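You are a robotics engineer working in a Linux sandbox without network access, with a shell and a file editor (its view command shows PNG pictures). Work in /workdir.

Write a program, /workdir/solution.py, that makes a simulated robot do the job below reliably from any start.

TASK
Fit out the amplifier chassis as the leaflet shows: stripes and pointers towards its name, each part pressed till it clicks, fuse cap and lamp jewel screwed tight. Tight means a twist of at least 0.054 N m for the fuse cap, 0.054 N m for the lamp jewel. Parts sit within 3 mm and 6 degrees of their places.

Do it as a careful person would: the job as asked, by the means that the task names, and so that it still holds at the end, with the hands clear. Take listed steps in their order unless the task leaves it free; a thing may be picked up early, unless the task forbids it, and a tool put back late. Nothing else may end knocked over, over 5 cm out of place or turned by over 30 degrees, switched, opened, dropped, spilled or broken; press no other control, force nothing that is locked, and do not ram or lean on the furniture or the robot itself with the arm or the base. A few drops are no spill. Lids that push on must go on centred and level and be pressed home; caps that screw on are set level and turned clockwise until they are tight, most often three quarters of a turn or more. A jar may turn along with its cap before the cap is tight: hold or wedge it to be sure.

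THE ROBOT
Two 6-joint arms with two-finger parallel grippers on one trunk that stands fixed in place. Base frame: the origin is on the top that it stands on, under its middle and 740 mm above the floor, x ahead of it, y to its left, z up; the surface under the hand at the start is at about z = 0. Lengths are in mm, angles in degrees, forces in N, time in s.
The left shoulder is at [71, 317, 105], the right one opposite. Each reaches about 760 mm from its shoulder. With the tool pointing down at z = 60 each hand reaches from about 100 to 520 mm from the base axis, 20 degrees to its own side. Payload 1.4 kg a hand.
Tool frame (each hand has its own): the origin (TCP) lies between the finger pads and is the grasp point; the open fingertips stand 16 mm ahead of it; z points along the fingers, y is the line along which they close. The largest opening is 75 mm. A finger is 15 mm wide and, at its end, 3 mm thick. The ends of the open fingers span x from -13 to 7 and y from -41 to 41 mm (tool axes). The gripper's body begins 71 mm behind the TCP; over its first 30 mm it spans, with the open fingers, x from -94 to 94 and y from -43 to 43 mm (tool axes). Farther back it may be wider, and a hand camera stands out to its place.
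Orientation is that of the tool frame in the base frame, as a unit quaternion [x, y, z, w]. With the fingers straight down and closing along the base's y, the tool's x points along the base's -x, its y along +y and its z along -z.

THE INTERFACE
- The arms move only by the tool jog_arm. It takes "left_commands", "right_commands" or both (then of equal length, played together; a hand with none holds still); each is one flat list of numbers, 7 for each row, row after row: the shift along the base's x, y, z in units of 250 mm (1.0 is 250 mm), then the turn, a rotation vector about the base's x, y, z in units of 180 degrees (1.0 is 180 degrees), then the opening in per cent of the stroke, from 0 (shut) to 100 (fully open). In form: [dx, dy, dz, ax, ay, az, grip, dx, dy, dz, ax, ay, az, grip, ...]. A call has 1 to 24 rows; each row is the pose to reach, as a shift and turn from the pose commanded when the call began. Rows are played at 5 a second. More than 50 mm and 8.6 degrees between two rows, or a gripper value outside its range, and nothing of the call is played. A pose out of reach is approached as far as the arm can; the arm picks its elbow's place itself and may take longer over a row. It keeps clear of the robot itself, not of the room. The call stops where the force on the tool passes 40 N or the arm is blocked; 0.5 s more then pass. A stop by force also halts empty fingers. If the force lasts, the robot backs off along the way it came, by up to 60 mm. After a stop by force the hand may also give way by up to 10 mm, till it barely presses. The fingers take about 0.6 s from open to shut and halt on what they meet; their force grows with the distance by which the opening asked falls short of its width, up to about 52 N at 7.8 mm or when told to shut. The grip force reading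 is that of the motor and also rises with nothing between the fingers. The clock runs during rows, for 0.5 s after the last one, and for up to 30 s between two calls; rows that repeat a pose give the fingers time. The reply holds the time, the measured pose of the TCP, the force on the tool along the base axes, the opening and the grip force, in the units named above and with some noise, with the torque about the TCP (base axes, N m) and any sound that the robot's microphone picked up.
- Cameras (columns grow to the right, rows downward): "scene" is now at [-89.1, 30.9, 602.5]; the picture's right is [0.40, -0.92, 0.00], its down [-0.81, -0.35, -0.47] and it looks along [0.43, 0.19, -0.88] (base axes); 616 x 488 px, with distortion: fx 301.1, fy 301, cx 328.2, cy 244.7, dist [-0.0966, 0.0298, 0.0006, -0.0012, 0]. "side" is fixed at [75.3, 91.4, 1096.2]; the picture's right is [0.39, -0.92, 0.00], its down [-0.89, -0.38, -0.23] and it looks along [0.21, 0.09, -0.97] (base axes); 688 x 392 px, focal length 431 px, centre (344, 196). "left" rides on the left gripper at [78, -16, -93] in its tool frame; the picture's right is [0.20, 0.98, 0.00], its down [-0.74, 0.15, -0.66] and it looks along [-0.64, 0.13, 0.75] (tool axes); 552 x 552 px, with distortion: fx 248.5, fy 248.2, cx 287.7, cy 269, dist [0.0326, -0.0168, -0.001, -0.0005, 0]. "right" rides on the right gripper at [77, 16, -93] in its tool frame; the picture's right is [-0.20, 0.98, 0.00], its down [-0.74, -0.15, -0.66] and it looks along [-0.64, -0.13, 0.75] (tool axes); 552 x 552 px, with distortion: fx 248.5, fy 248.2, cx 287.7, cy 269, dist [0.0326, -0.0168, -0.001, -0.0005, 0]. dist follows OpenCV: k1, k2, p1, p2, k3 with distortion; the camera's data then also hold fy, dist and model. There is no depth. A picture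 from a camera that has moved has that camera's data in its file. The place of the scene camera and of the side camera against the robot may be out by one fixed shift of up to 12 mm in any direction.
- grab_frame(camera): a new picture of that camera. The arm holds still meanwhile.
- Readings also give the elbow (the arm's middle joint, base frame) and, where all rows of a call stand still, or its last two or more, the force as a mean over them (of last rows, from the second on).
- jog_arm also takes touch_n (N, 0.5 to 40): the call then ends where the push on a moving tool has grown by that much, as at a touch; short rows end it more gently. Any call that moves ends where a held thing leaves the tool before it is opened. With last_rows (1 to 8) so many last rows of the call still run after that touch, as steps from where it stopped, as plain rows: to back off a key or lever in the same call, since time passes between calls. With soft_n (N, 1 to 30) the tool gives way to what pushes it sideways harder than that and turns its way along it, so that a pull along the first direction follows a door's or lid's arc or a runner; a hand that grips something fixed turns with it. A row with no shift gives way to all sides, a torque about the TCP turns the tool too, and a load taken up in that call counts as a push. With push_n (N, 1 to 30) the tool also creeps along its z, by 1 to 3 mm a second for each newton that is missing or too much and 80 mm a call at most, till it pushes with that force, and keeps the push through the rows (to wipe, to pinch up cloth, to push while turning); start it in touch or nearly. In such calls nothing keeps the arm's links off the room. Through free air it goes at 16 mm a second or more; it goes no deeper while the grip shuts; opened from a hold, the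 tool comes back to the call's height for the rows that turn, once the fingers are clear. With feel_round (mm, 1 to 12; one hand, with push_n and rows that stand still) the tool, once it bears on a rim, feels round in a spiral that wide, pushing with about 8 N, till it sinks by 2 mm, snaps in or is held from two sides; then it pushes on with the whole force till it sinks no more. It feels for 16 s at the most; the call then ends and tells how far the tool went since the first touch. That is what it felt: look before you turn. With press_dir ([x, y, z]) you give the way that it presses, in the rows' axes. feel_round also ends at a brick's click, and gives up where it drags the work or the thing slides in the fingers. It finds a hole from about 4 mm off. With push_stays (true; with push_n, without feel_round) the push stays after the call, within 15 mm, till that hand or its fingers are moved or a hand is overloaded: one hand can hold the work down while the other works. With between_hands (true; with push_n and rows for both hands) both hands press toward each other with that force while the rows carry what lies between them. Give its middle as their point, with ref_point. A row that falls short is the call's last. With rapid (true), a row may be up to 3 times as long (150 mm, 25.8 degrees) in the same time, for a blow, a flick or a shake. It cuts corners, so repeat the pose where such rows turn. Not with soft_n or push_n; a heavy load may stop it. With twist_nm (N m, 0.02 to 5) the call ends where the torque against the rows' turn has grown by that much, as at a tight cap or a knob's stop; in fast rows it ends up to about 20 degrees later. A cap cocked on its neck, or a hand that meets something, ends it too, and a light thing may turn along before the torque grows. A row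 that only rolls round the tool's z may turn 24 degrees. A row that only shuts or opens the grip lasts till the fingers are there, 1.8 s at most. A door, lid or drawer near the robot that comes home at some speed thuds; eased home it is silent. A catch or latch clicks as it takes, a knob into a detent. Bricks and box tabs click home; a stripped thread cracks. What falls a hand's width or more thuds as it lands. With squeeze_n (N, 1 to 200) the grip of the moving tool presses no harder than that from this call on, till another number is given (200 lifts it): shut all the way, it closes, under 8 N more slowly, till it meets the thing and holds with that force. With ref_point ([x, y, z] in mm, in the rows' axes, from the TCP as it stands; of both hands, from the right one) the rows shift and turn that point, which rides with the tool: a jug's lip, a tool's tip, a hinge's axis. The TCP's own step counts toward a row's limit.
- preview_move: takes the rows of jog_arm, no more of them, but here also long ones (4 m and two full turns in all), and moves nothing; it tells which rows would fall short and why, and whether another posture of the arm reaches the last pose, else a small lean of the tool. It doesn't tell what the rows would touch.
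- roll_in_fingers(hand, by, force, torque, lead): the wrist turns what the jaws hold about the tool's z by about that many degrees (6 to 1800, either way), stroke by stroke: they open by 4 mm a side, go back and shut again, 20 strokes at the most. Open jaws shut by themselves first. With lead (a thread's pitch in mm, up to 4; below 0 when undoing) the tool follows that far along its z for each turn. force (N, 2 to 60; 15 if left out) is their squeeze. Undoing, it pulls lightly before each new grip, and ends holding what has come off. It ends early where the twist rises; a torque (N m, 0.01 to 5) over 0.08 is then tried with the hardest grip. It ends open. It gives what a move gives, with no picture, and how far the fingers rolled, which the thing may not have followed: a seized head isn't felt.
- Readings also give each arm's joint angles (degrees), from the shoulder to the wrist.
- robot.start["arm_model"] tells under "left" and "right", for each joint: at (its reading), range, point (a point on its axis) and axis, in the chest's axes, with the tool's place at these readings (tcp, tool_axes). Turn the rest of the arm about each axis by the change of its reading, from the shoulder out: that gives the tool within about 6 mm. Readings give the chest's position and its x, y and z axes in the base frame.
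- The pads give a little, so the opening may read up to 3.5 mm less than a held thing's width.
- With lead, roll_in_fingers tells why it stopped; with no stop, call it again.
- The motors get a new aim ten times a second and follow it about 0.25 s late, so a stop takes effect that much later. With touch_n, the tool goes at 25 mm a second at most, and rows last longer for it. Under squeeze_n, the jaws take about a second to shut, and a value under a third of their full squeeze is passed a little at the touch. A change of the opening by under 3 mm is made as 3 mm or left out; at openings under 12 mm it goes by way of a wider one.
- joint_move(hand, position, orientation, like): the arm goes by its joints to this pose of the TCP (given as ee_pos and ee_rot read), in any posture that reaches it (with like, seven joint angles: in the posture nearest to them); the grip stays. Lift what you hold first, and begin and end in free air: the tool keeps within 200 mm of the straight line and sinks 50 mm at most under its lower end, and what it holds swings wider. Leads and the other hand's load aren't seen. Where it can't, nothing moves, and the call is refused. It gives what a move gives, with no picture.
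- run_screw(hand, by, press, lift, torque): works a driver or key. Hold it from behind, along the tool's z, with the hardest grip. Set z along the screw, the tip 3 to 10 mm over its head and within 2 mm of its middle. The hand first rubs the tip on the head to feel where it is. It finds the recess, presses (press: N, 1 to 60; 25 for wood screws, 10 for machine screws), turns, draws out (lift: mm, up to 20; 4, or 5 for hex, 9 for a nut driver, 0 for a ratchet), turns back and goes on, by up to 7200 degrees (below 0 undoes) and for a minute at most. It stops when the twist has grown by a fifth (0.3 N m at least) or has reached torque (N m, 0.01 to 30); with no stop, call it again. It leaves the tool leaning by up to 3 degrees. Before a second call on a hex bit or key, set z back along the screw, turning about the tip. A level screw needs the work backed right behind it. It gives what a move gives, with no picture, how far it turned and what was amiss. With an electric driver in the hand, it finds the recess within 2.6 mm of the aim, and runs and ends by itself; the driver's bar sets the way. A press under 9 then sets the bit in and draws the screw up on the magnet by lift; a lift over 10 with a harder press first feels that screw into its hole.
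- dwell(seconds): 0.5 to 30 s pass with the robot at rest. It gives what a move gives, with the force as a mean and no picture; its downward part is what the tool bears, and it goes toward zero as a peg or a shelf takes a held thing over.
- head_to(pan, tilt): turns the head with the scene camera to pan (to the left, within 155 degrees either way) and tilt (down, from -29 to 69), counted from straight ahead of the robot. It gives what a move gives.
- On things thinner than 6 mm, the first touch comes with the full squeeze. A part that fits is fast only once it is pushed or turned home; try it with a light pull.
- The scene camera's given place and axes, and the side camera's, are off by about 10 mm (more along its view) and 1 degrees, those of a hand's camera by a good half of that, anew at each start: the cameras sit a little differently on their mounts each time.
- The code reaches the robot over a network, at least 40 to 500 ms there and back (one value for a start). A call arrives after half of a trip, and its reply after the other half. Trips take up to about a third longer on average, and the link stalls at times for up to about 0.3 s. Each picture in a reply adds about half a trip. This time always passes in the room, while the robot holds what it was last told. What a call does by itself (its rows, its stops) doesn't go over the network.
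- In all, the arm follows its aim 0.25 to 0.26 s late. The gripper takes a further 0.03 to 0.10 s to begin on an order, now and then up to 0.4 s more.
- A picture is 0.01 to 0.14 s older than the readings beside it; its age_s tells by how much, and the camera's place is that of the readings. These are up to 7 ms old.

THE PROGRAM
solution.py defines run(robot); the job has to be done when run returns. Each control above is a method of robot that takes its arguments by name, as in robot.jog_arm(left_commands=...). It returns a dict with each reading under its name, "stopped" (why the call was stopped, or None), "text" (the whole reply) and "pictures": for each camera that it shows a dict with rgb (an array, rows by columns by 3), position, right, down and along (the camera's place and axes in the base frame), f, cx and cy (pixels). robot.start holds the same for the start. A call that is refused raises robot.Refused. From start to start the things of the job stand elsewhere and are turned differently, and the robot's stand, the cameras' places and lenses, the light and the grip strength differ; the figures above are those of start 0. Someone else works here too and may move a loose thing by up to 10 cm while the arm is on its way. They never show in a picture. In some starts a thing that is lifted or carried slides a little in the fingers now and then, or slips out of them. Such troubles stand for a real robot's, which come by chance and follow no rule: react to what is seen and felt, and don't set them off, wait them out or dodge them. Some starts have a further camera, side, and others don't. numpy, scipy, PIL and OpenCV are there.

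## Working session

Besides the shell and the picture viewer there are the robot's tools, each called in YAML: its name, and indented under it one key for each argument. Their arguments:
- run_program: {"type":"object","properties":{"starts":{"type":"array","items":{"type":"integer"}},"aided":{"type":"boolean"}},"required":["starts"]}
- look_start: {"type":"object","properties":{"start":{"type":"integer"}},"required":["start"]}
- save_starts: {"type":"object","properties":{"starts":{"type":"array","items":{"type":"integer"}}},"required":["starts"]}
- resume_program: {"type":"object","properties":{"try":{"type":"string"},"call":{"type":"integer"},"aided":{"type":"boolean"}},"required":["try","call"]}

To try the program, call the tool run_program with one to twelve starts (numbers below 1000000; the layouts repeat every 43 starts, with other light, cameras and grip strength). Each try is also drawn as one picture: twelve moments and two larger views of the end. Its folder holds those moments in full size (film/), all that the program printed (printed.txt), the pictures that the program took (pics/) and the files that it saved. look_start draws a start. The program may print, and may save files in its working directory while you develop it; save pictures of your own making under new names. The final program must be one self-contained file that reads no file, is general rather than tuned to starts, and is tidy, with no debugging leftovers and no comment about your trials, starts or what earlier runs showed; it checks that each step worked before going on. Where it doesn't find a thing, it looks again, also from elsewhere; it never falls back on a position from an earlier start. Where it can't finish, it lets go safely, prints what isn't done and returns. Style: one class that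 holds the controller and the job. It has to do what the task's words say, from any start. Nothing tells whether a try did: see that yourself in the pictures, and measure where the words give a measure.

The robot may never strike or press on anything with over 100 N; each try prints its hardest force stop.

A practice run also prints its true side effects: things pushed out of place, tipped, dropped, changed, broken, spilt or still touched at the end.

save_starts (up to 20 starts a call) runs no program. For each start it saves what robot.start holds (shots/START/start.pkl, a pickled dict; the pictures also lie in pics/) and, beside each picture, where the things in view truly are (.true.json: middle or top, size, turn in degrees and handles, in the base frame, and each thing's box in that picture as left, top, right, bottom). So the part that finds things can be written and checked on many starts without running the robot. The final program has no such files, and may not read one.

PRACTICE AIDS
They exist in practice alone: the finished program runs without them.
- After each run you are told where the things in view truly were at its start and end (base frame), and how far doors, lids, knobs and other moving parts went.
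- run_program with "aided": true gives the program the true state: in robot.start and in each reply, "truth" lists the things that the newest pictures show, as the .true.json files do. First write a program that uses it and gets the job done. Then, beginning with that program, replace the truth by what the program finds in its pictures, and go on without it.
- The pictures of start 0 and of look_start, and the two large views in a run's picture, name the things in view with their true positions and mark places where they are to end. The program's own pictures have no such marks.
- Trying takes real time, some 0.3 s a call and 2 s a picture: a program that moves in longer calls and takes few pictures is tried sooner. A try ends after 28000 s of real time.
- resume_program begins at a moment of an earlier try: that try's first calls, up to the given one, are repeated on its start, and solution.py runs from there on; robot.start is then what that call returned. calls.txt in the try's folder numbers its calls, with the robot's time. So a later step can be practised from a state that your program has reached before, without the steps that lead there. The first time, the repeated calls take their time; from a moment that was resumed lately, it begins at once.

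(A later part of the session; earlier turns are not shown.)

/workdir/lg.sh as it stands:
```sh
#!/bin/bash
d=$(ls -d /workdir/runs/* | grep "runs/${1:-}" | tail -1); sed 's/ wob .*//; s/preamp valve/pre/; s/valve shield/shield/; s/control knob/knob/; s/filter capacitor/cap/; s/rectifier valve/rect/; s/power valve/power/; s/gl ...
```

```bash
cd /workdir && cat src/h_move.py src/i_hand.py
```

```text
    # ------------------------------------------------------------ choosing a move

    def where(self, spot):
        """Pose of a part that is at home in a spot."""
        return self.place(spot.landmark) @ spot.local

    def fixture_pose(self, spot):
        return self.place(spot.landmark) @ spot.fixture.local

    def grasp_costs(self, hand, kind, grasps, pose, layers, rise, push=0.0):
        """What each grasp of a part at this pose costs; infinite if it can't be made.

        The hand comes and goes along its fingers, the part goes straight up or down by the rise."""
        tools = pose @ grasps.tool
        costs = np.full(tools.shape[:2], np.inf)
        near = (tools[..., 2, 2] < 0.2) & (carry(tools, kind.hand[::7])[..., 2].min(-1) > 0)
        near[near] = self.joint_room(hand, self.joints_for(hand, tools[near])) > 1.5
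        tools, style = tools[near], np.nonzero(near)[0]
        stations = np.stack([*(tools @ shift(0, 0, -share * grasps.retreat[style]) for share in (0, 0.5, 1)),
                             shift(0, 0, rise / 2) @ tools, shift(0, 0, rise) @ tools], 1)
        joints = self.joints_for(hand, stations)
        room, strain = self.joint_room(hand, joints).min(1), 0
        if push:
            pushing = joints[:, 0] + (push + 6) * GIVE * self.levers(hand, joints[:, 0], inverse(grasps.tool[near])[:, :3, 3])
            camera = carry(self.links(hand, pushing)[-1], box_points(*HAND_BOXES[2], 35)) - self.base[hand]
            room, strain = np.minimum(room, self.joint_room(hand, pushing)), self.strain(hand, joints[:, 0], pushing)
            room[(np.linalg.norm(camera[..., :2], axis=-1).min(1) < 62) | (strain > 1.05)] = -1
        margin = np.where(room > 1.5, MARGINS[-1], -99.0)
        for k, points in enumerate([kind.hand, *[gripper_points(kind.opening)] * 2, kind.hand, kind.hand]):
            margin[margin >= 0] = np.minimum(margin[margin >= 0], clearance(layers, stations[margin >= 0, k], points))
        cost = 10 / (1 + margin.clip(0) / 1.5) + 4 / (1 + room.clip(0) / 4) + grasps.cost[style] + 5 * strain ** 3
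        costs[near] = np.where(margin >= 0, cost + self.doubt * self.rng.uniform(size=len(cost)), np.inf)
        return costs

    def has_room(self, kind, spot, layers):
        """Whether a part fits into a spot and can be lowered into it."""
        pose = self.where(spot)
        body = carry(pose, kind.hull)
        body = body[(kind.hull[:, 2] > spot.sunk + 4) & (body[:, 2] > self.ground(pose[None, :3, 3])[0] + 6)]
        return not len(body) or clearance(layers, np.eye(4), body) >= 2

    def free_spots(self, part, layers, poses):
        """Some bare places, well apart, where a part could rest in one of these poses."""
        spots, lying = [], len(poses) > 1
        grid = carry(self.chassis, level_grid((-30, 30, 0), 160, 480, 10).reshape(-1, 3))
        grid[:, 2] = self.ground(grid)
        bare = layers[-1][map_cells(grid)] < grid[:, 2] + MARGINS[-1] + 1
        for step in MARGINS[-1] * turn("z", np.arange(0, 360, 45))[:, :3, 0]:
            bare &= self.ground(grid + step) == grid[:, 2]
        grid = grid[bare]
        near = part.pose[:3, 3] if lying else (part.pose[:3, 3] + self.chassis[:3, 3]) / 2
        for _ in range(7 if lying else 14):
            if not len(grid):
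                break
            point = grid[np.linalg.norm(grid - near, axis=1).argmin()]
            grid = grid[np.linalg.norm(grid - point, axis=1) > 65]
            spots += [make_spot("chassis", inverse(self.chassis) @ shift(*point) @ pose) for pose in poses]
        return spots

    def stands(self, part, layers):
        """The spots in which a part can stand for a while."""
        if part.kind.holder is None:
            spots = self.free_spots(part, layers, [np.eye(4)])
        else:
            spots = [holder for holder in self.holders if suits(holder, part)]
        return [spot for spot in spots if self.has_room(part.kind, spot, layers)]

    def berths(self, part, layers, pose):
        """The spots in which a part can be laid down in a pose, whichever way it then points."""
        spots = self.free_spots(part, layers, turn("z", np.arange(0, 360, 30)) @ pose)
        return [spot for spot in spots if self.has_room(part.kind, spot, layers)]

    def plan_move(self, part, seat):
        """The first of the moves that take a part to a seat best, directly or by way of other spots, or None."""
        kind, count = part.kind, len(AZIMUTHS)
        ways = kind.grasps if is_upright(part.pose) else kind.side_grasps
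        layers = {hand: self.obstacles(hand, [part]) for hand in HANDS}

        def costs(pose, sunk, push=0.0):
            return np.array([self.grasp_costs(hand, kind, ways, pose, layers[hand], sunk + RISE, push) for hand in HANDS])

        def stop(spot, grasps, onward):
            return SimpleNamespace(spot=spot, grasps=grasps, onward=onward)

        here = costs(part.pose, part.sunk)
        onward = np.where((AZIMUTHS == 0) | (not (kind.pointed and seat.final)), 0.0, np.inf)
        blind = BLIND * ways.blind * (seat.final and kind.holder is not None)
        stops = [stop(seat, costs(self.where(seat), seat.sunk, kind.push * seat.final) + blind, onward)]
        if kind.socket and not self.has_room(kind, seat, layers["left"]) or not np.isfinite(here).any():
            return None
        best = None
        for detours in range(4):
            if detours:
                spots = self.stands(part, layers["left"])
                if detours > 1 and not is_upright(part.pose):
                    spots = self.berths(part, layers["left"], kind.lying)
                for spot, later in product(spots, [list(stops)]):
                    grasps, onward = costs(self.where(spot), spot.sunk), np.full(count, np.inf)
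                    for after in later if np.isfinite(grasps).any() else ():
                        moves = turn_costs(grasps, after.grasps).min((0, 1, 2))
                        onward = np.minimum(onward, turn_costs(moves, after.onward).min(0) + DETOUR)
                    stops.append(stop(spot, grasps, onward))
            for option in stops:
                if option.spot.final and kind.pointed and not part.turn_known:
                    continue
                onward = option.onward
                if kind.pointed and not part.turn_known:
                    onward = onward.min() + is_upright(part.pose) * 10 * (1 - np.cos(np.radians(AZIMUTHS)))
                totals = turn_costs(here, option.grasps) + onward + 1e-3 * np.abs(wrapped(AZIMUTHS))
                if totals.min() < (best.cost if best else np.inf):
                    hand, style, azimuth, swing = np.unravel_index(totals.argmin(), totals.shape)
                    best = SimpleNamespace(
                        cost=totals.min(), part=part, hand=list(HANDS)[hand], grasp=ways.tool[style, azimuth],
                        retreat=ways.retreat[style], spot=option.spot, yaw=AZIMUTHS[swing])
            if best and best.cost < 14 + 30 * detours:
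                break
        return best

    def choose_move(self, seats):
        """The best next move towards filling one of these seats, or None."""
        moves, wanted = [], []
        for part in sorted(self.loose_parts(), key=lambda part: not is_upright(part.pose)):
            seat = next((seat for seat in seats if seat.kind is part.kind), None)
            if seat and (is_upright(part.pose) or not moves):
                wanted.append(part)
                moves += filter(None, [self.plan_move(part, seat)])
        move = min(moves, key=lambda move: move.cost, default=None)
        if move is None or move.cost > AWKWARD:
            return self.make_room(move.part if move else wanted[0], move is None) or move
        return move

    def make_room(self, blocked, desperate):
        """A move that takes a neighbour out of the way of a part, or None."""
        def effort(without):
            return min(self.grasp_costs(hand, blocked.kind, blocked.kind.side_grasps, blocked.pose,
                                        self.obstacles(hand, without), RISE).min() for hand in HANDS)

        gap = lambda point: np.linalg.norm((point - middle(blocked))[:2])
        neighbours = [part for part in self.loose_parts() if part is not blocked and gap(middle(part)) < 140]
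        efforts, now = [effort([blocked, part]) for part in neighbours], effort([blocked])
        for k in np.lexsort(([gap(middle(part)) for part in neighbours], efforts)):
            if desperate or efforts[k] < now - 3:
                part = neighbours[k]
                spots = self.stands(part, self.obstacles("left", [part]))
                moves = [self.plan_move(part, spot) for spot in spots if gap(self.where(spot)[:3, 3]) > 140]
                if any(moves):
                    return min(filter(None, moves), key=lambda move: move.cost)

    # ------------------------------------------------------------ handling a part

    def holds(self, hand):
        return self.reply[hand + "_opening"] > max(self.held[hand].kind.width - 7, 2.5)

    def pick(self, move):
        """Takes a part and lifts it clear of its holder."""
        hand, part, kind = move.hand, move.part, move.part.kind
        tool, planned = part.pose @ move.grasp, part.pose
        self.set_opening(hand, kind.opening)
        self.travel(hand, self.joints_for(hand, tool @ shift(0, 0, -move.retreat)))
        for attempt in range(5):
            self.settle(hand)
            view = self.steady_view(hand)
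            if not self.measure(part, [view]) and not part.trusted:
                self.lose(part)
                self.glide(hand, tool @ shift(0, 0, -move.retreat))
                raise Setback(f"a {kind.name} is not where it was")
            turned = heading((inverse(planned) @ part.pose)[:3, 0])
            if attempt == 0 and (abs(turned) > 20 or np.linalg.norm((part.pose - planned)[:3, 3]) > 6):
                raise Setback(f"a {kind.name} stands otherwise than it seemed")
            tool = part.pose @ turn("z", -turned) @ move.grasp
            if attempt and (np.abs((inverse(view.tool) @ tool)[:3, 3]) < np.multiply((1.2, 1.5, 1.2), attempt)).all():
                break
            self.glide(hand, tool @ inverse(view.wobble))
        self.set_opening(hand, 0, squeeze_n=kind.squeeze)
        self.held[hand] = part
        if not self.holds(hand) or self.reply[hand + "_opening"] > 2 * kind.radius + 2:
            self.let_go(hand, move.retreat)
            self.lose(part)
            raise Setback(f"the {hand} hand did not get hold of a {kind.name}")
        part.in_hand = inverse(view.tool) @ part.pose
        part.in_hand = shift(0, -part.in_hand[1, 3], 0) @ part.in_hand
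        if not (move.spot.final and kind.pointed):
            move.yaw += turned
        self.clicked, rise = bool(part.spot and part.spot.final), part.sunk + RISE
        part.sunk, part.spot, part.slid, part.rejected = 0, None, False, []
        part.shaky = part.lay = not is_upright(part.pose)
        self.glide(hand, shift(0, 0, rise) @ tool @ inverse(view.wobble), 6)
        self.rise(hand, RISE)
        self.back_out(hand)

    def let_go(self, hand, retreat):
        """Opens the fingers and draws them back."""
        part, self.held[hand] = self.held[hand], None
        self.set_opening(hand, part.kind.opening)
        self.glide(hand, self.true_tool(hand, self.aimed_joints(hand)) @ shift(0, 0, -retreat))

    def measure_held(self, hand, view, turn_counts):
        """Measures how a part sits in the fingers: as before, unless it has clearly slid along its axis or tipped."""
        part = self.held[hand]
        kind, gripped, local = part.kind, view.tool @ part.in_hand, inverse(part.in_hand)
        frame = gripped @ shift(0, 0, local[2, 3]) @ turn("z", heading(local[:3, 1]) - 90)
        within = inverse(frame) @ gripped
        ends = lambda pose: project(view, carry(pose, [(0, 0, kind.stem * bool(kind.holder)), (0, 0, kind.height)]))
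        shown = lambda pose: len(self.part_outline(view, part, pose, kind)[0]) + 1
        self.prepare([view], part)

        def fit(start, spread, reaches, penalty):
            part.pose, support = self.fit_part(part, start @ within, [view], spread, start, reaches=reaches)
            support *= min(shown(part.pose) / shown(gripped), 1) ** 0.5
            stripe = self.stripe_scores(part, view, np.arange(-12, 13, 3))[0].max() if kind.stripe and part.turn_known else 0
            return support + 0.1 * self.paint_scores(kind, part.pose[None], [view])[0] + 0.4 * stripe - penalty, part.pose

        tipping = 6 if part.shaky else 0.5
        spread = np.array((3, 1e-3, 4, 1e-3, 1.6 * tipping, 1e-3))
        painted = frame @ to_pose(search(lambda steps: self.paint_scores(kind, frame @ to_pose(steps) @ within, [view])
                                         - 0.01 * ((steps / spread) ** 2).sum(1), spread, 4, 600))
        fits = [fit(start, (3, 0, 4, 0, tipping, 0), (12, 5, 2), kind.blur + (0.02 if part.lay else 0.06)) for start in (frame, painted)]
        fits += [fit(frame @ shift(0, 0, z), (0.3, 0.3, 3, 0.2, 0.3, 0), (6, 2), kind.blur) for z in range(-18, 13, 6)]
        firm = fit(frame, (0.3, 0.3, 0.3, 0.2, 0.3, 0), (3, 2), 0)[0]
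        score, part.pose = max(fits, key=lambda found: found[0])
        self.dbg = firm, score, np.linalg.norm(ends(part.pose) - ends(gripped), axis=1).max()
        if score > firm and np.linalg.norm(ends(part.pose) - ends(gripped), axis=1).max() > 4:
            part.slid, part.turn_known = True, False
        else:
            part.pose = gripped
        part.in_hand = inverse(view.tool) @ part.pose
        if turn_counts:
            self.find_turn(part, [view])
            if not part.turn_known:
                raise Setback(f"it does not show how a {kind.name} is turned")
            part.in_hand = inverse(view.tool) @ part.pose

    def sight_goal(self, hand, spot, yaw):
        """Looks at the held part and its spot; returns the tool's pose at which it is at home there."""
        part = self.held[hand]
        self.settle(hand)
        view = self.steady_view(hand)
        if not self.holds(hand):
            raise Setback(f"a {part.kind.name} has slipped out of the fingers")
        self.measure_held(hand, view, spot.final and part.kind.pointed)
        goal = self.where(spot) @ turn("z", yaw)
        if spot.fixture and (spot.landmark != "chassis" or view.marks < 4):
            expected = self.fixture_pose(spot)
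            seen, support = self.fit_part(spot.fixture, expected, [view], (1.5, 1.5, 1.5, 0, 0, 0), reaches=(7, 2.5))
            self.dbg_holder = support
            if support > 0.45:
                goal = seen @ inverse(expected) @ goal
        return goal @ inverse(part.in_hand) @ inverse(view.wobble)

    def lower(self, hand, tool, top, bottom):
        """Lowers the held part with a slight wobble; returns how far above its goal it stays."""
        count = 4 * int(min(top - bottom, 40) / 4)
        heights = [*np.linspace(top, bottom, count + 2), bottom, bottom]
        wobble = np.outer([1, 1, -1, -1] * (count // 4) + [0.5, -0.5, 0, 0], DITHER)
        self.play(hand, self.joints_for(hand, shift(0, 0, heights) @ tool) + wobble)
        return self.foot_gap(hand, self.held[hand], tool)[2]

    def foot_gap(self, hand, part, tool):
        """How far a part's foot is from where it would be with the tool at a pose."""
        return ((self.tool(hand) - tool) @ part.in_hand)[:3, 3]

    def press(self, hand, part, tool):
        """Presses a part straight down, harder and harder, till it clicks, leans or slides in the fingers."""
        joints = self.joints_for(hand, tool)
        lead = GIVE * self.levers(hand, joints, part.in_hand[:3, 3])
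        forces = np.arange(part.kind.push + 13)
        forces = forces[self.strain(hand, joints, joints + np.outer(forces, lead)) < 1.05]
        forces = np.linspace(0, forces[-1], int(forces[-1] / 6.4) + 2)
        aside = np.zeros(2)
        try:
            for before, force in zip(forces, forces[1:]):
                gap = self.foot_gap(hand, part, tool)
                if self.clicked or np.linalg.norm(gap[:2]) > 4 + 0.3 * before or gap[2] < -7:
                    break
                aside -= gap[:2]
                joints = self.joints_for(hand, shift(*aside, 0) @ tool)
                self.play(hand, joints + np.outer([*np.linspace(before, force, 7)[1:], force], lead))
        finally:
            part.shaky = True
            eased = shift(0, 0, min(self.foot_gap(hand, part, tool)[2], 0)) @ tool
            self.follow(hand, [self.joints_for(hand, eased)], 8)
        return self.clicked

    def press_on_top(self, hand, part, tool):
        """Presses a part that stands on its seat home with the fingertips."""
        tips = carry(tool, [(0, 0, 16)])[0]
        tool = shift(*carry(part.pose, [(0, 0, part.kind.height + 1)])[0] - tips) @ tool
        part.in_hand = inverse(tool) @ part.pose
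        self.set_opening(hand, 13)
        self.travel(hand, self.joints_for(hand, shift(0, 0, RISE) @ tool))
        self.settle(hand)
        self.glide(hand, tool, 6)
        self.clicked = False
        part.spot.done = self.press(hand, part, tool)
        self.rise(hand, 2 * RISE)

    def feel_height(self, hand, spot, tool):
        """Touches a holder's top with the held part's foot; returns the tool's height at which the part is at home in it."""
        steps = np.outer([1, -1], tool[:3, 1]) * min(spot.fixture.kind.radius, 11.5)
        places = shift(*steps[:, :2].T, 0) @ tool
        beside = places[clearance(self.obstacles(hand), shift(0, 0, spot.sunk + 2) @ places, self.hand_points(hand)).argmax()]
        self.glide(hand, shift(0, 0, spot.sunk + RISE) @ beside, 6)
        error = self.lower(hand, beside, spot.sunk + RISE, spot.sunk - 10) - (spot.sunk - 1)
        self.glide(hand, shift(0, 0, spot.sunk + error + 6) @ beside, 6)
        return tool[2, 3] + error

    def put(self, hand, spot, yaw, retreat):
        """Puts the held part into a spot, presses it home if that is its seat, and lets go."""
        part = self.held[hand]
        kind, rest, snaps = part.kind, part.kind.rest * spot.final, spot.final and part.kind.push > 0
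        above = lambda height: shift(0, 0, spot.sunk + height) @ tool
        tool = self.where(spot) @ turn("z", yaw) @ inverse(part.in_hand)
        waits = self.joints_for(hand, above(np.array([2, 1.5, 1]) * RISE))
        self.travel(hand, waits[self.joint_room(hand, waits).clip(None, 1.5).argmax()])
        tool, felt = self.sight_goal(hand, spot, yaw), None
        for offset in np.array(PECKS, float):
            if part.slid and clearance(self.obstacles(hand), tool, gripper_points(self.reply[hand + "_opening"])) < -1.5:
                raise Setback(f"a {kind.name} sits too badly in the fingers")
            if felt is None and spot.sunk and not spot.final and (part.lay or part.slid):
                felt = tool[2, 3] = self.feel_height(hand, spot, tool)
            self.glide(hand, above(4), 6)
            tool = self.sight_goal(hand, spot, yaw)
            if felt is not None:
                tool[2, 3], offset = felt, 2 * offset
            tool = shift(*turn("z", heading(tool[:3, 1]) - 90)[:3, :2] @ offset) @ tool
            self.glide(hand, above(3), 6)
            self.clicked = False
            height = self.lower(hand, tool, spot.sunk + 3, rest - (5 if spot.sunk or part.lay else 2))
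            if not spot.sunk or height < rest + min(4 if spot.final else 6, (spot.sunk - rest) / 2):
                if not snaps or self.press(hand, part, tool) or kind.holder is None:
                    break
            askew = np.linalg.norm(self.foot_gap(hand, part, tool)[:2]) > 5
            self.glide(hand, above(6), 6)
            if askew:
                raise Setback(f"a {kind.name} is pushed aside at its place")
        else:
            raise Setback(f"a {kind.name} does not go into its place")
        part.pose = self.where(spot) @ turn("z", yaw)
        if not snaps:
            self.glide(hand, shift(0, 0, height - 1) @ tool)
        if spot.landmark in HANDS:
            self.set_landmark(spot.landmark, self.place(spot.landmark))
        self.note_support(part)
        self.let_go(hand, retreat)
        spot.done = self.clicked if snaps else spot.final and not kind.screwed
        if snaps and not spot.done:
            self.press_on_top(hand, part, tool)

    def set_aside(self, hand):
        """Stands or lays the held part wherever the hand can put it down as it holds it."""
        part, layers = self.held[hand], self.obstacles(hand)
        part.pose, part.slid, part.turn_known = self.tool(hand) @ part.in_hand, True, False
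        grasps = SimpleNamespace(tool=turn("z", AZIMUTHS)[None] @ inverse(part.in_hand), cost=np.zeros(1), retreat=np.full(1, 35))
        as_held = part.pose - shift(*part.pose[:2, 3], carry(part.pose, part.kind.cloud)[:, 2].min()) + np.eye(4)
        for pose in (None, part.kind.lying, as_held):
            spots = self.stands(part, layers) if pose is None else self.berths(part, layers, pose)
            costs = np.array([self.grasp_costs(hand, part.kind, grasps, self.where(spot), layers, spot.sunk + RISE)[0] for spot in spots])
            if np.isfinite(costs).any():
                best, azimuth = np.unravel_index((costs + self.rng.uniform(0, 3, costs.shape)).argmin(), costs.shape)
                self.put(hand, spots[best], AZIMUTHS[azimuth], grasps.retreat[0])
                return self.check(part, hand)
        raise Setback(f"there is no place to put a {part.kind.name} down")

    def screw(self, part):
        """Turns a cap that rests on its thread clockwise, stroke by stroke, till two strokes meet a clear twist."""
        kind, seat = part.kind, part.spot
        style = np.flatnonzero(kind.grasps.tilt == 0)[0]
        options = []
        for hand in HANDS:
            costs = self.grasp_costs(hand, kind, kind.grasps, self.where(seat), self.obstacles(hand, [part]), RISE)[style]
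            for steps, first in product(range(4, 13), range(len(costs))):
                options.append((np.roll(costs, -first)[:steps + 1].max() - 0.6 * steps, hand, AZIMUTHS[first], 10 * steps))
        cost, hand, end, stroke = min(options)
        if not np.isfinite(cost):
            raise Setback(f"no hand has room to turn the {kind.name}")
        retreat = kind.grasps.retreat[style]

        def tool(angle, height):
            return shift(0, 0, height) @ self.where(seat) @ turn("z", end + angle) @ kind.grasps.tool[style, 0]

        self.set_opening(hand, kind.opening)
        self.travel(hand, self.joints_for(hand, tool(stroke, kind.rest + retreat)))
        self.settle(hand)
        view = self.steady_view(hand)
        if not self.measure(part, [view]):
            self.lose(part)
            raise Setback(f"the {kind.name} is not on its thread")
        joints = lambda angles, height: self.joints_for(hand, tool(angles, height) @ inverse(view.wobble))
        self.glide(hand, tool(stroke, kind.rest) @ inverse(view.wobble))
        twists, marks = [], np.linspace(stroke, 0, int(stroke / 25) + 2)
        while not seat.done and len(twists) * stroke < MOST_TURNS * 360:
            height = kind.rest * max(1 - len(twists) * stroke / 720, 0) + 1
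            self.follow(hand, joints(marks[::-1] if twists else marks[:1], height))
            self.settle(hand, 1.2)
            self.set_opening(hand, 0, squeeze_n=kind.squeeze)
            moments = []
            for start, stop in zip(marks, marks[1:]):
                self.follow(hand, joints(np.linspace(start, stop, 3)[1:], height - 7))
                moments.append(self.reply[hand + "_moment"][2])
            self.follow(hand, joints(marks[-1:], height))
            self.set_opening(hand, kind.opening)
            twists.append(np.array(moments))
            twist = np.array(twists[-2:]) - np.median(twists[:2])
            seat.done = len(twists) > 2 and min(*twist.max(1), np.median(twist[-1])) > TIGHT
        self.glide(hand, tool(0, retreat))
        if not seat.done:
            raise Setback(f"the {kind.name} does not come tight")
```

```bash
cd /workdir && W=190 ./lg.sh '046_start95$' | sed -n 85,110p; echo ------; W=190 ./lg.sh '046_start96$' | awk '$1>=150 && $1<=475' | grep -v "holder" | cut -c1-170
```

```text
 158 369s SETBACK the left hand is caught on something
 158 369s === seat 1 cap cpu 50
 159 372s plan cap [-34.2 425.3 -27.9] left cost 45.1 tilt 90 az 10 h 64 yaw 350 via [72.9 460.7 -33.6] 2.4s
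 159 372s PICK left cap at [-34.2 425.3 -27.9] yaw -179.2 tilt 91.1 head 1 | err [-3.2 1.6 0.4] T 0 tilt 90 foot -51
 163 382s m True 0.66 0.39 cap at [-32.2 425.7 -30.5] yaw 0.5 tilt 89.5 head -0 | err [-0.2 1.5 -1.2] T 0 tilt 90 foot -51 marks 0
 166 388s m True 0.62 0.37 cap at [-33.2 424 -26.1] yaw 179.8 tilt 91.7 head 1 | err [-1.3 0.3 1.8] T 0 tilt 90 foot -51 marks 0
 169 393s m True 0.62 0.37 cap at [-33.1 423.8 -26.1] yaw 179.9 tilt 91.7 head 1 | err [-1.1 0.2 1.8] T 0 tilt 90 foot -51 marks 0
 172 398s opening 31.6
 172 398s PUT [72.9 460.7 -33.6] yaw 350
 177 412s held cap at [73.1 461 -10.1] yaw 60.7 tilt 89.8 head 150 | err [1.2 -0.3 2.1] T 143 tilt 88 foot -33 sup 0.38 0.37 apart 2 marks 0
 181 425s settle [-0.6 0.9 -1.4] [-0.6 -0.8 -0.5] [0 0.1 1.1] q [-60.5 34.9 80.2 63.1 91.1 89.6]
 182 425s held cap at [74 461.1 -28.4] yaw 58.9 tilt 90.1 head 150 | err [2 -1.2 1.5] T 144 tilt 88 foot -51 sup 0.39 0.36 apart 1.5 marks 0
 184 430s lower [2.3 1.9 1.7] F [0.9 0.9 1.3]
 189 435s m True 0.65 0.40 cap at [69.8 457.5 -36.4] yaw 63.3 tilt 89.3 head 150 | err [-1.2 -0.8 -2] T -31 tilt 90 foot -53 marks 0
 189 435s === seat 1 cap cpu 56
 189 435s plan cap [69.8 457.5 -36.4] left cost 24.3 tilt 60 az 10 h 54 yaw 350 via [-8.6 391.3 -43] 0.4s
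 189 435s PICK left cap at [69.8 457.5 -36.4] yaw 63.3 tilt 89.3 head 150 | err [-1.2 -0.8 -2] T -31 tilt 90 foot -53
 194 447s m True 0.63 0.53 cap at [71.7 455.8 -33.4] yaw 54.2 tilt 90.9 head 150 | err [0.9 -2.4 0] T -31 tilt 90 foot -53 marks 0
 197 453s m True 0.66 0.47 cap at [71.1 456.3 -32.3] yaw 53.4 tilt 91 head 149 | err [0.4 -1.8 1] T -31 tilt 90 foot -53 marks 0
 200 458s opening 31.8
 200 458s PUT [-8.6 391.3 -43] yaw 350
 205 476s settle [-1.5 0 -1.2] [-0.7 -0.6 -1.3] [0.4 0 -0.1] q [-69.1 -8.4 131.2 24.1 37 -52.3]
 206 476s held cap at [-8.2 391.5 -7.1] yaw -9.5 tilt 0.2 | err [2.7 -1.3 0.9] T -98 tilt 1 foot -8 sup 0.36 0.35 apart 1.4 marks 0
 206 476s holder 0.71 left
 208 484s lower [3.1 2.4 10.4] F [-0.3 -0.2 1.9]
 209 486s felt -0.9
------
 150 366s gap [0.6 -0.6 4.6] F [0.5 1.3 6.2]
 151 368s gap [-0.2 -0.1 3] F [-0.3 0.6 12.9]
 152 370s gap [-1.1 0.7 1.3] F [0.7 0.1 17.8]
 153 372s ! heard: snap
 153 372s gap [-3.7 -0.4 -3.3] F [0.5 0.1 19.8]
 153 372s gap [-3.7 -0.4 -3.3] F [0.5 0.1 19.8]
 154 375s press True [-0.1 0.1 -0.3]
 156 378s === seat 3 power cpu 54
 156 378s plan power [75.1 322.5 -25] left cost 45.5 tilt 100 az -10 h 23 yaw 10 via [-41.7 360.4 -28.5] 1.9s
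 156 378s PICK left power at [75.1 322.5 -25] yaw -102.5 tilt 93.2 head 76 | err [4.6 -3.7 -10.4] T -138 tilt 73 foot -49
 162 398s settle [-1.2 -0.3 -2.6] [0.1 0.2 3.5] [0.4 0.5 1.5] [-0.2 0 -0.2] q [-49.7 49.6 45.2 69.9 85.5 27.6]
 163 398s m True 0.61 0.28 power at [76.1 322.9 -21.9] yaw -98.3 tilt 93.6 head 81 | err [2.2 -2.6 -7.6] T -138 tilt 73 foot -49 marks 0
 167 412s settle [-0.7 -0.2 -1.9] [0.8 -0.6 1.2] [-0.1 0.2 1.1] q [-49.5 50.9 50.6 62.9 86 31.9]
 168 412s m True 0.49 0.27 power at [76.4 323.9 -18.4] yaw -97.4 tilt 95 head 82 | err [1.5 -1.6 -5.2] T -138 tilt 73 foot -49 marks 0
 171 417s m True 0.55 0.28 power at [76.2 322.6 -15] yaw -97.6 tilt 98.1 head 82 | err [1.3 -3.2 -4.2] T -138 tilt 73 foot -49 marks 0
 174 423s opening 31.2
 174 423s PUT [-41.7 360.4 -28.5] yaw 9
 179 437s held power at [-42 360.8 -3.2] yaw 33.4 tilt 90.8 head -62 | err [-1.2 3.1 -1.9] T 77 tilt 67 foot -39 sup 0.22 0.22 apart 2 marks 2
 184 452s settle [-0.3 0.4 4.8] [0.4 0.7 4.6] [0.3 1.3 4.5] [0.5 1.1 5] q [-53.9 32.8 80.3 67.3 80.6 -117]
 185 452s held power at [-41.7 360.2 -31.3] yaw -30.8 tilt 73.5 head -62 | err [-1.8 4 -0.8] T 78 tilt 67 foot -55 sup 0.18 0.21 apart 20.5 SLID [11.6 -2 1.5 -2.9 -17.5 0
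 187 458s lower [-1.4 1.8 3.4] F [-0.1 0.5 3.1]
 192 464s m True 0.56 0.35 power at [-41 355.9 -26.4] yaw 38.1 tilt 91.5 head -61 | err [0.2 1.3 1.4] T 122 tilt 92 foot -52 marks 0
 192 464s === seat 3 power cpu 59
 192 464s plan power [-41 355.9 -26.4] left cost 23.2 tilt 70 az -10 h 73 yaw 10 via [-0.1 230.1 -43] 0.5s
 192 464s PICK left power at [-41 355.9 -26.4] yaw 38.1 tilt 91.5 head -61 | err [0.2 1.3 1.4] T 122 tilt 92 foot -52
 196 472s m True 0.75 0.45 power at [-41.3 356.5 -26.7] yaw 41.5 tilt 92.3 head -62 | err [-0.8 1.6 0.5] T 122 tilt 92 foot -52 marks 0
 199 478s m True 0.52 0.42 power at [-43.2 359.2 -25.5] yaw 38.4 tilt 91.7 head -62 | err [-2.4 4.4 2.3] T 122 tilt 92 foot -52 marks 0
 203 487s m True 0.55 0.44 power at [-42.8 359 -25.7] yaw 36.9 tilt 91.4 head -62 | err [-2.1 4.2 2.2] T 122 tilt 92 foot -52 marks 0
 206 493s opening 28.1
 206 493s PUT [-0.1 230.1 -43] yaw 10
 210 505s held power at [-1.2 231.2 -6] yaw 10.3 tilt 0.2 | err [-1.1 -1 -2] T 118 tilt 1 foot -4 sup 0.36 0.34 apart 1.6 marks 0
 212 514s lower [1.9 0.8 7.6] F [0 -0.7 1.1]
 213 516s felt -3.7
 216 521s held power at [0.3 230.2 -28.2] yaw 10.2 tilt 0.2 | err [-0.7 -1.7 -2.2] T 118 tilt 1 foot -26 sup 0.36 0.30 apart 1.8 marks 0
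 218 528s lower [1.5 0.4 -0.9] F [-0.3 -0.1 0.8]
 223 534s m True 0.17 0.37 power at [2.2 230.6 -42.8] yaw 10.1 | err [0.2 0.7 0.2] T 117 tilt 0 foot -43 marks 0
 223 534s === seat 3 power cpu 62
 227 542s m True 0.66 0.56 power at [-1.4 229 -43.1] yaw 100.1 | err [-3.3 -1 -0.1] T 117 tilt 0 foot -43 marks 0
 231 550s m True 0.72 0.54 power at [-0.4 229.5 -43.1] yaw 115 tilt 0.2 | err [-2.4 -0.4 -0.1] T 117 tilt 0 foot -43 marks 0
 235 557s m True 0.79 0.53 power at [0.3 229.7 -43.2] yaw 117.4 | err [-1.7 -0.3 -0.2] T 117 tilt 0 foot -43 known marks 0
 235 557s plan power [0.3 229.7 -43.2] left cost 5.3 tilt 10 az -20 h 70 yaw 0 final 0.2s
 235 557s PICK left power at [0.3 229.7 -43.2] yaw 117.4 | err [-1.7 -0.3 -0.2] T 117 tilt 0 foot -43
 239 566s m True 0.53 0.36 power at [-0.3 230.6 -42.9] yaw 119.2 | err [-2.3 0.6 0.1] T 117 tilt 0 foot -43 known marks 0
 242 573s m True 0.61 0.42 power at [0.8 230.8 -42.9] yaw 118.5 | err [-1.2 0.8 0.1] T 117 tilt 0 foot -43 known marks 0
 246 585s settle [-0.8 -0.2 -1] [0.9 0.1 0.7] [-0.7 -0.2 -0.1] q [-42.6 17.7 93.1 59.1 99 53.7]
 247 585s m True 0.65 0.39 power at [0.6 231.1 -43] yaw 118 | err [-1.4 1 0] T 117 tilt 0 foot -43 known marks 0
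 250 592s opening 28.1
 250 592s PUT [0 40 0] yaw 0
 254 607s settle [-1 0.3 0.1] [-1.2 0.2 0.3] [-0.1 0 -0.4] q [-6.8 -0.7 96.5 71.3 86 -27.8]
 255 607s held power at [0 39.7 38.1] yaw 0 | err [-0.1 -0.3 0.1] T 0 tilt 0 foot 37 sup 0.73 0.68 apart 1.2 marks 9
 259 618s held power at [-0.9 39.4 18.1] yaw -0.2 | err [0 0.4 0.1] T -1 tilt 0 foot 17 sup 0.76 0.72 apart 1.6 marks 10
 261 624s lower [0.8 0.1 8.7] F [-0.2 -0.2 2.5]
 261 624s gap [0.8 0.1 8.7] F [-0.2 -0.2 2.5]
 262 626s gap [0.6 -0.4 4.3] F [-2.6 -0.5 6.7]
 263 628s gap [-0.5 -0.7 2.8] F [1.1 -0.1 13.5]
 264 630s gap [-1.4 -0.5 0.9] F [0.1 -0.5 20.2]
 265 632s ! heard: snap
 265 632s gap [-4.5 -1.5 -4.4] F [1.1 0.3 21.4]
 265 632s gap [-4.5 -1.5 -4.4] F [1.1 0.3 21.4]
 266 635s press True [0.1 -0.2 -0.6]
 268 639s === seat 4 rect cpu 68
 268 639s plan rect [10 443.2 -29.5] left cost 42 tilt 80 az -170 h 28 yaw 350 via [59.4 298.5 -29.8] 2.0s
 268 639s PICK left rect at [10 443.2 -29.5] yaw -16.4 tilt 86.2 head -16 | err [-3.1 1.4 -1.2] T 2 tilt 92 foot -50
 274 661s settle [-0.7 -0.4 1.2] [0.3 -0.3 -4.1] [-0.1 0 3.9] q [-56.1 51 40.8 75.3 100.1 107.2]
 275 661s m True 0.61 0.39 rect at [10 439.3 -25.9] yaw -9.5 tilt 88.4 head -12 | err [-2.2 1 0.5] T 2 tilt 92 foot -50 marks 0
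 279 670s m True 0.49 0.36 rect at [10.3 439.4 -22.4] yaw 166 tilt 92.6 head -13 | err [-1.9 0.5 0.4] T 2 tilt 92 foot -50 marks 0
 283 683s settle [0.3 -0.8 -1.4] [-0.6 0.2 2] [0.1 0.2 1.6] q [-54.4 55.7 41 73.8 106.9 111.9]
 284 683s m True 0.47 0.34 rect at [11 439.6 -22.9] yaw 164.1 tilt 91 head -13 | err [-1.3 0.5 1.3] T 2 tilt 92 foot -50 marks 0
 287 689s opening 31.5
 287 689s PUT [59.4 298.5 -29.8] yaw 350
 292 703s held rect at [59.5 298.3 -5.9] yaw 109.3 tilt 86.1 head 178 | err [2.6 0.1 0.4] T 76 tilt 87 foot -25 sup 0.44 0.38 apart 5.7 marks 0
 296 713s held rect at [58.8 299 -25.8] yaw 110.6 tilt 85.9 head 178 | err [2.9 0.4 0.7] T 79 tilt 87 foot -45 sup 0.34 0.30 apart 4.8 marks 0
 298 719s lower [0.3 0.3 0.6] F [0.3 0.8 2]
 303 725s m True 0.62 0.38 rect at [59.7 297.9 -31] yaw 124.5 tilt 83.1 head -179 | err [2 0.5 1.9] T 23 tilt 86 foot -52 marks 0
 303 725s === seat 4 rect cpu 73
 303 725s plan rect [59.7 297.9 -31] left cost 20 tilt 50 az -180 h 90 yaw 330 via [77.2 230.3 -43] 0.5s
 303 725s PICK left rect at [59.7 297.9 -31] yaw 124.5 tilt 83.1 head -179 | err [2 0.5 1.9] T 23 tilt 86 foot -52
 308 738s m True 0.39 0.45 rect at [60.3 301.1 -37.2] yaw 131.5 tilt 81.6 head -178 | err [2.8 2.6 -3] T 23 tilt 86 foot -52 marks 0
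 308 738s SETBACK a rect stands otherwise than it seemed
 308 738s === seat 4 rect cpu 74
 308 738s plan rect [60.3 301.1 -37.2] left cost 22.2 tilt 50 az -170 h 90 yaw 320 via [77.3 230.3 -43] 0.4s
 308 738s PICK left rect at [60.3 301.1 -37.2] yaw 131.5 tilt 81.6 head -178 | err [2.8 2.6 -3] T 23 tilt 86 foot -52
 312 746s m True 0.45 0.39 rect at [61.7 300.4 -38] yaw 132 tilt 81.4 head -178 | err [4.2 1.9 -3.6] T 23 tilt 86 foot -52 marks 0
 315 752s m True 0.11 0.52 rect at [59 299.2 -34.3] yaw 128.8 tilt 82 head -179 | err [1.4 1.5 -0.5] T 23 tilt 86 foot -52 marks 0
 319 762s m True 0.11 0.50 rect at [59 298.2 -34.3] yaw 128.5 tilt 81.9 head -180 | err [1.5 1 -0.5] T 23 tilt 86 foot -52 marks 0
 322 767s opening 30.4
 322 767s PUT [78 230.2 -43] yaw 320
 327 781s held rect at [75.9 231 -7.3] yaw -40.3 tilt 0.5 | err [1.4 -3.1 0.7] T -130 tilt 5 foot -10 sup 0.39 0.34 apart 0.5 marks 5
 329 790s lower [3.9 0 12.6] F [-0.1 0.5 1.6]
 330 792s felt 1.3
 334 804s settle [-0.5 -1.1 -0.5] [0.4 0.9 -0.7] [0 0.3 -0.8] q [-56.8 24.4 97.4 50.7 41.1 94.1]
 335 804s held rect at [76.3 231 -26.6] yaw -40.2 | err [1.5 -3.1 1.4] T -129 tilt 5 foot -30 sup 0.46 0.42 apart 0.8 marks 4
 337 812s lower [7.5 -0.4 11.1] F [-0.8 -0.7 2.4]
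 338 814s SETBACK a rect is pushed aside at its place
 338 814s === seat 4 rect cpu 78
 339 816s PUT [77.6 230.2 -43] yaw 320
 342 821s held rect at [76.1 230.8 -6.2] yaw -40.1 | err [1.3 -3.2 0.8] T -129 tilt 5 foot -9 sup 0.42 0.38 apart 0.6 marks 6
 344 829s lower [5.3 2.6 10.9] F [-0.2 0.4 1.1]
 345 831s felt -0.4
 348 836s held rect at [76.5 230.8 -26.9] yaw -40 | err [1.6 -3.2 1.1] T -129 tilt 5 foot -30 sup 0.46 0.42 apart 0.9 marks 4
 350 844s lower [7.6 0.3 12.7] F [-0.5 1.2 3.1]
 351 846s SETBACK a rect is pushed aside at its place
 351 846s === seat 4 rect cpu 80
 352 848s PUT [77.4 230 -43] yaw 330
 356 858s held rect at [76.1 230.8 -6.7] yaw -29.8 tilt 0.2 | err [1.3 -3.3 0.3] T -119 tilt 6 foot -10 sup 0.45 0.39 apart 0.4 marks 5
 358 866s lower [4.6 0.3 12.9] F [-0.2 -0.6 2.5]
 359 868s felt 1.6
 363 877s held rect at [72.7 233 -26.7] yaw -29.8 tilt 0.2 | err [1.9 -2.8 0.3] T -119 tilt 5 foot -30 sup 0.48 0.44 apart 0.7 marks 4
 365 885s lower [7 -0.7 10.7] F [-1.5 -1.3 3.3]
 366 887s SETBACK a rect is pushed aside at its place
 366 887s === seat 4 rect cpu 82
 367 888s PUT [77.5 229.9 -43] yaw 310
 371 898s held rect at [76.7 230.4 -7.5] yaw -50.1 tilt 0.2 | err [0.8 -3.8 0.5] T -139 tilt 7 foot -11 sup 0.32 0.32 apart 1 marks 6
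 373 907s lower [5.6 0.3 12.7] F [-0.4 -0.3 1.7]
 374 909s felt 1.4
 378 917s held rect at [76.8 231.1 -26.2] yaw -49.8 | err [1 -3.9 0.8] T -139 tilt 7 foot -30 sup 0.37 0.33 apart 1 marks 6
 380 926s lower [7.9 -0.6 11.1] F [-0.3 0 2.9]
 381 928s SETBACK a rect is pushed aside at its place
 381 928s === seat 4 rect cpu 84
 382 929s PUT [77.4 310.1 -43] yaw 330
 386 938s held rect at [75.4 310 -7.7] yaw -29.8 tilt 0.4 | err [3.8 -3.6 1.3] T -119 tilt 8 foot -12 sup 0.40 0.39 apart 1.2 marks 3
 388 947s lower [3.8 2 12.7] F [-0.8 1.2 1.5]
 389 949s felt 1.4
 392 954s held rect at [76.6 308 -24.1] yaw -30 | err [3.7 -2.9 0.9] T -119 tilt 9 foot -28 sup 0.33 0.44 apart 1.1 marks 3
 394 963s lower [7 1.5 10.8] F [-0.1 -1.4 1.7]
 395 965s SETBACK a rect is pushed aside at its place
 395 965s === seat 4 rect cpu 86
 396 966s PUT [77.4 310.2 -43] yaw 330
 399 972s held rect at [75.2 309.8 -6.8] yaw -29.7 tilt 0.4 | err [3.5 -2.8 1.2] T -119 tilt 9 foot -11 sup 0.37 0.38 apart 1.4 marks 3
 401 981s lower [3.2 2.1 12.7] F [-0.2 0.5 1.3]
 402 983s felt 1.4
 405 988s held rect at [76 308.8 -24.2] yaw -29.9 | err [3.2 -3.2 0.8] T -119 tilt 9 foot -28 sup 0.35 0.43 apart 1.2 marks 3
 407 997s lower [5.7 2.1 11.2] F [0 0.2 2.7]
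 408 999s SETBACK a rect is pushed aside at its place
 408 999s === seat 4 rect cpu 89
 409 1000s PUT [0.1 390.2 -43] yaw 110
 414 1021s settle [1.6 -0.1 -3] [0.2 -0.6 -2.2] [1.4 -0.3 -1.3] q [-35.9 33.7 79.4 54.9 140.4 -99.5]
 415 1021s held rect at [4.1 383.5 -9.2] yaw 110 tilt 5.5 | err [0.7 2.6 -0.4] T 21 tilt 9 foot -12 sup 0.38 0.39 apart 6.6 SLID [-6.3 -1.2 -0.9 -0.9 5.2 0] marks 0
 417 1030s lower [0.3 2.5 12] F [0 0 1.1]
 418 1032s felt 0.7
 422 1044s settle [0.1 -0.1 2] [-0.8 -0.1 -1.3] [1 0.3 2.1] q [-34.8 34.9 84.8 47.7 146.1 -99.1]
 423 1044s held rect at [1.2 390.2 -24.5] yaw 110.1 tilt 0.4 | err [0.9 3 -0.5] T 21 tilt 4 foot -26 sup 0.45 0.41 apart 0.5 marks 0
 425 1052s lower [2.2 4.6 -0.2] F [0.6 1.3 1.3]
 430 1058s m True 0.16 0.42 rect at [1.3 387.9 -43] yaw -175.1 | err [0.4 -0.1 0] T 21 tilt 0 foot -43 marks 0
 435 1072s m True 0.25 0.34 rect at [-0.6 389.5 -43.1] yaw -121.1 | err [-1.6 1.3 -0.1] T 21 tilt 0 foot -43 marks 0
 440 1084s m True 0.24 0.36 rect at [0.5 388.6 -43] yaw -103.1 tilt 0.2 | err [-0.6 0.4 0] T 21 tilt 0 foot -43 marks 0
 445 1099s m True 0.27 0.42 rect at [0.6 388.5 -42.9] yaw -103.1 tilt 0.2 | err [-0.4 0.3 0.1] T 21 tilt 0 foot -43 marks 0
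 449 1105s m True 0.31 0.41 rect at [1.3 388 -42.8] yaw -25.1 | err [0.2 0 0.2] T 21 tilt 0 foot -43 marks 0
 449 1105s plan rect [1.3 388 -42.8] left cost 19.7 tilt 20 az 50 h 62 yaw 20 via [0.6 229.2 -43] 0.3s
 449 1105s PICK left rect at [1.3 388 -42.8] yaw -25.1 | err [0.2 0 0.2] T 21 tilt 0 foot -43
 455 1122s m True 0.57 0.40 rect at [1.2 388.8 -43] yaw 21.2 | err [0.2 0.8 0] T 21 tilt 0 foot -43 known marks 0
 455 1122s SETBACK a rect stands otherwise than it seemed
 455 1122s === seat 4 rect cpu 99
 455 1122s plan rect [1.2 388.8 -43] left cost 12 tilt 20 az 10 h 62 yaw 0 final 0.2s
 455 1122s PICK left rect at [1.2 388.8 -43] yaw 21.2 | err [0.2 0.8 0] T 21 tilt 0 foot -43
 460 1133s m True 0.59 0.40 rect at [1 388.5 -43] yaw 21.3 | err [0 0.5 0] T 21 tilt 0 foot -43 known marks 0
 464 1147s settle [-0.1 0 -2.3] [0.3 0.7 1.9] [0.1 -0.7 -1.2] q [-56.2 37 66.5 53.8 82.7 -24.8]
 465 1147s m True 0.61 0.35 rect at [1.1 388.6 -43.1] yaw 21.4 | err [0 0.6 -0.1] T 21 tilt 0 foot -43 known marks 0
 468 1154s opening 37.2
 468 1154s PUT [0 108 0] yaw 0
 472 1165s held rect at [-0.6 108.9 38.8] yaw 0 | err [1.4 0 0.8] T 0 tilt 0 foot 37 sup 0.80 0.74 apart 2.8 marks 4
 475 1172s held rect at [-0.5 107.3 18.1] yaw 0 | err [1.5 -0.5 1.1] T 0 tilt 0 foot 17 sup 0.72 0.71 apart 2.8 marks 4
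```

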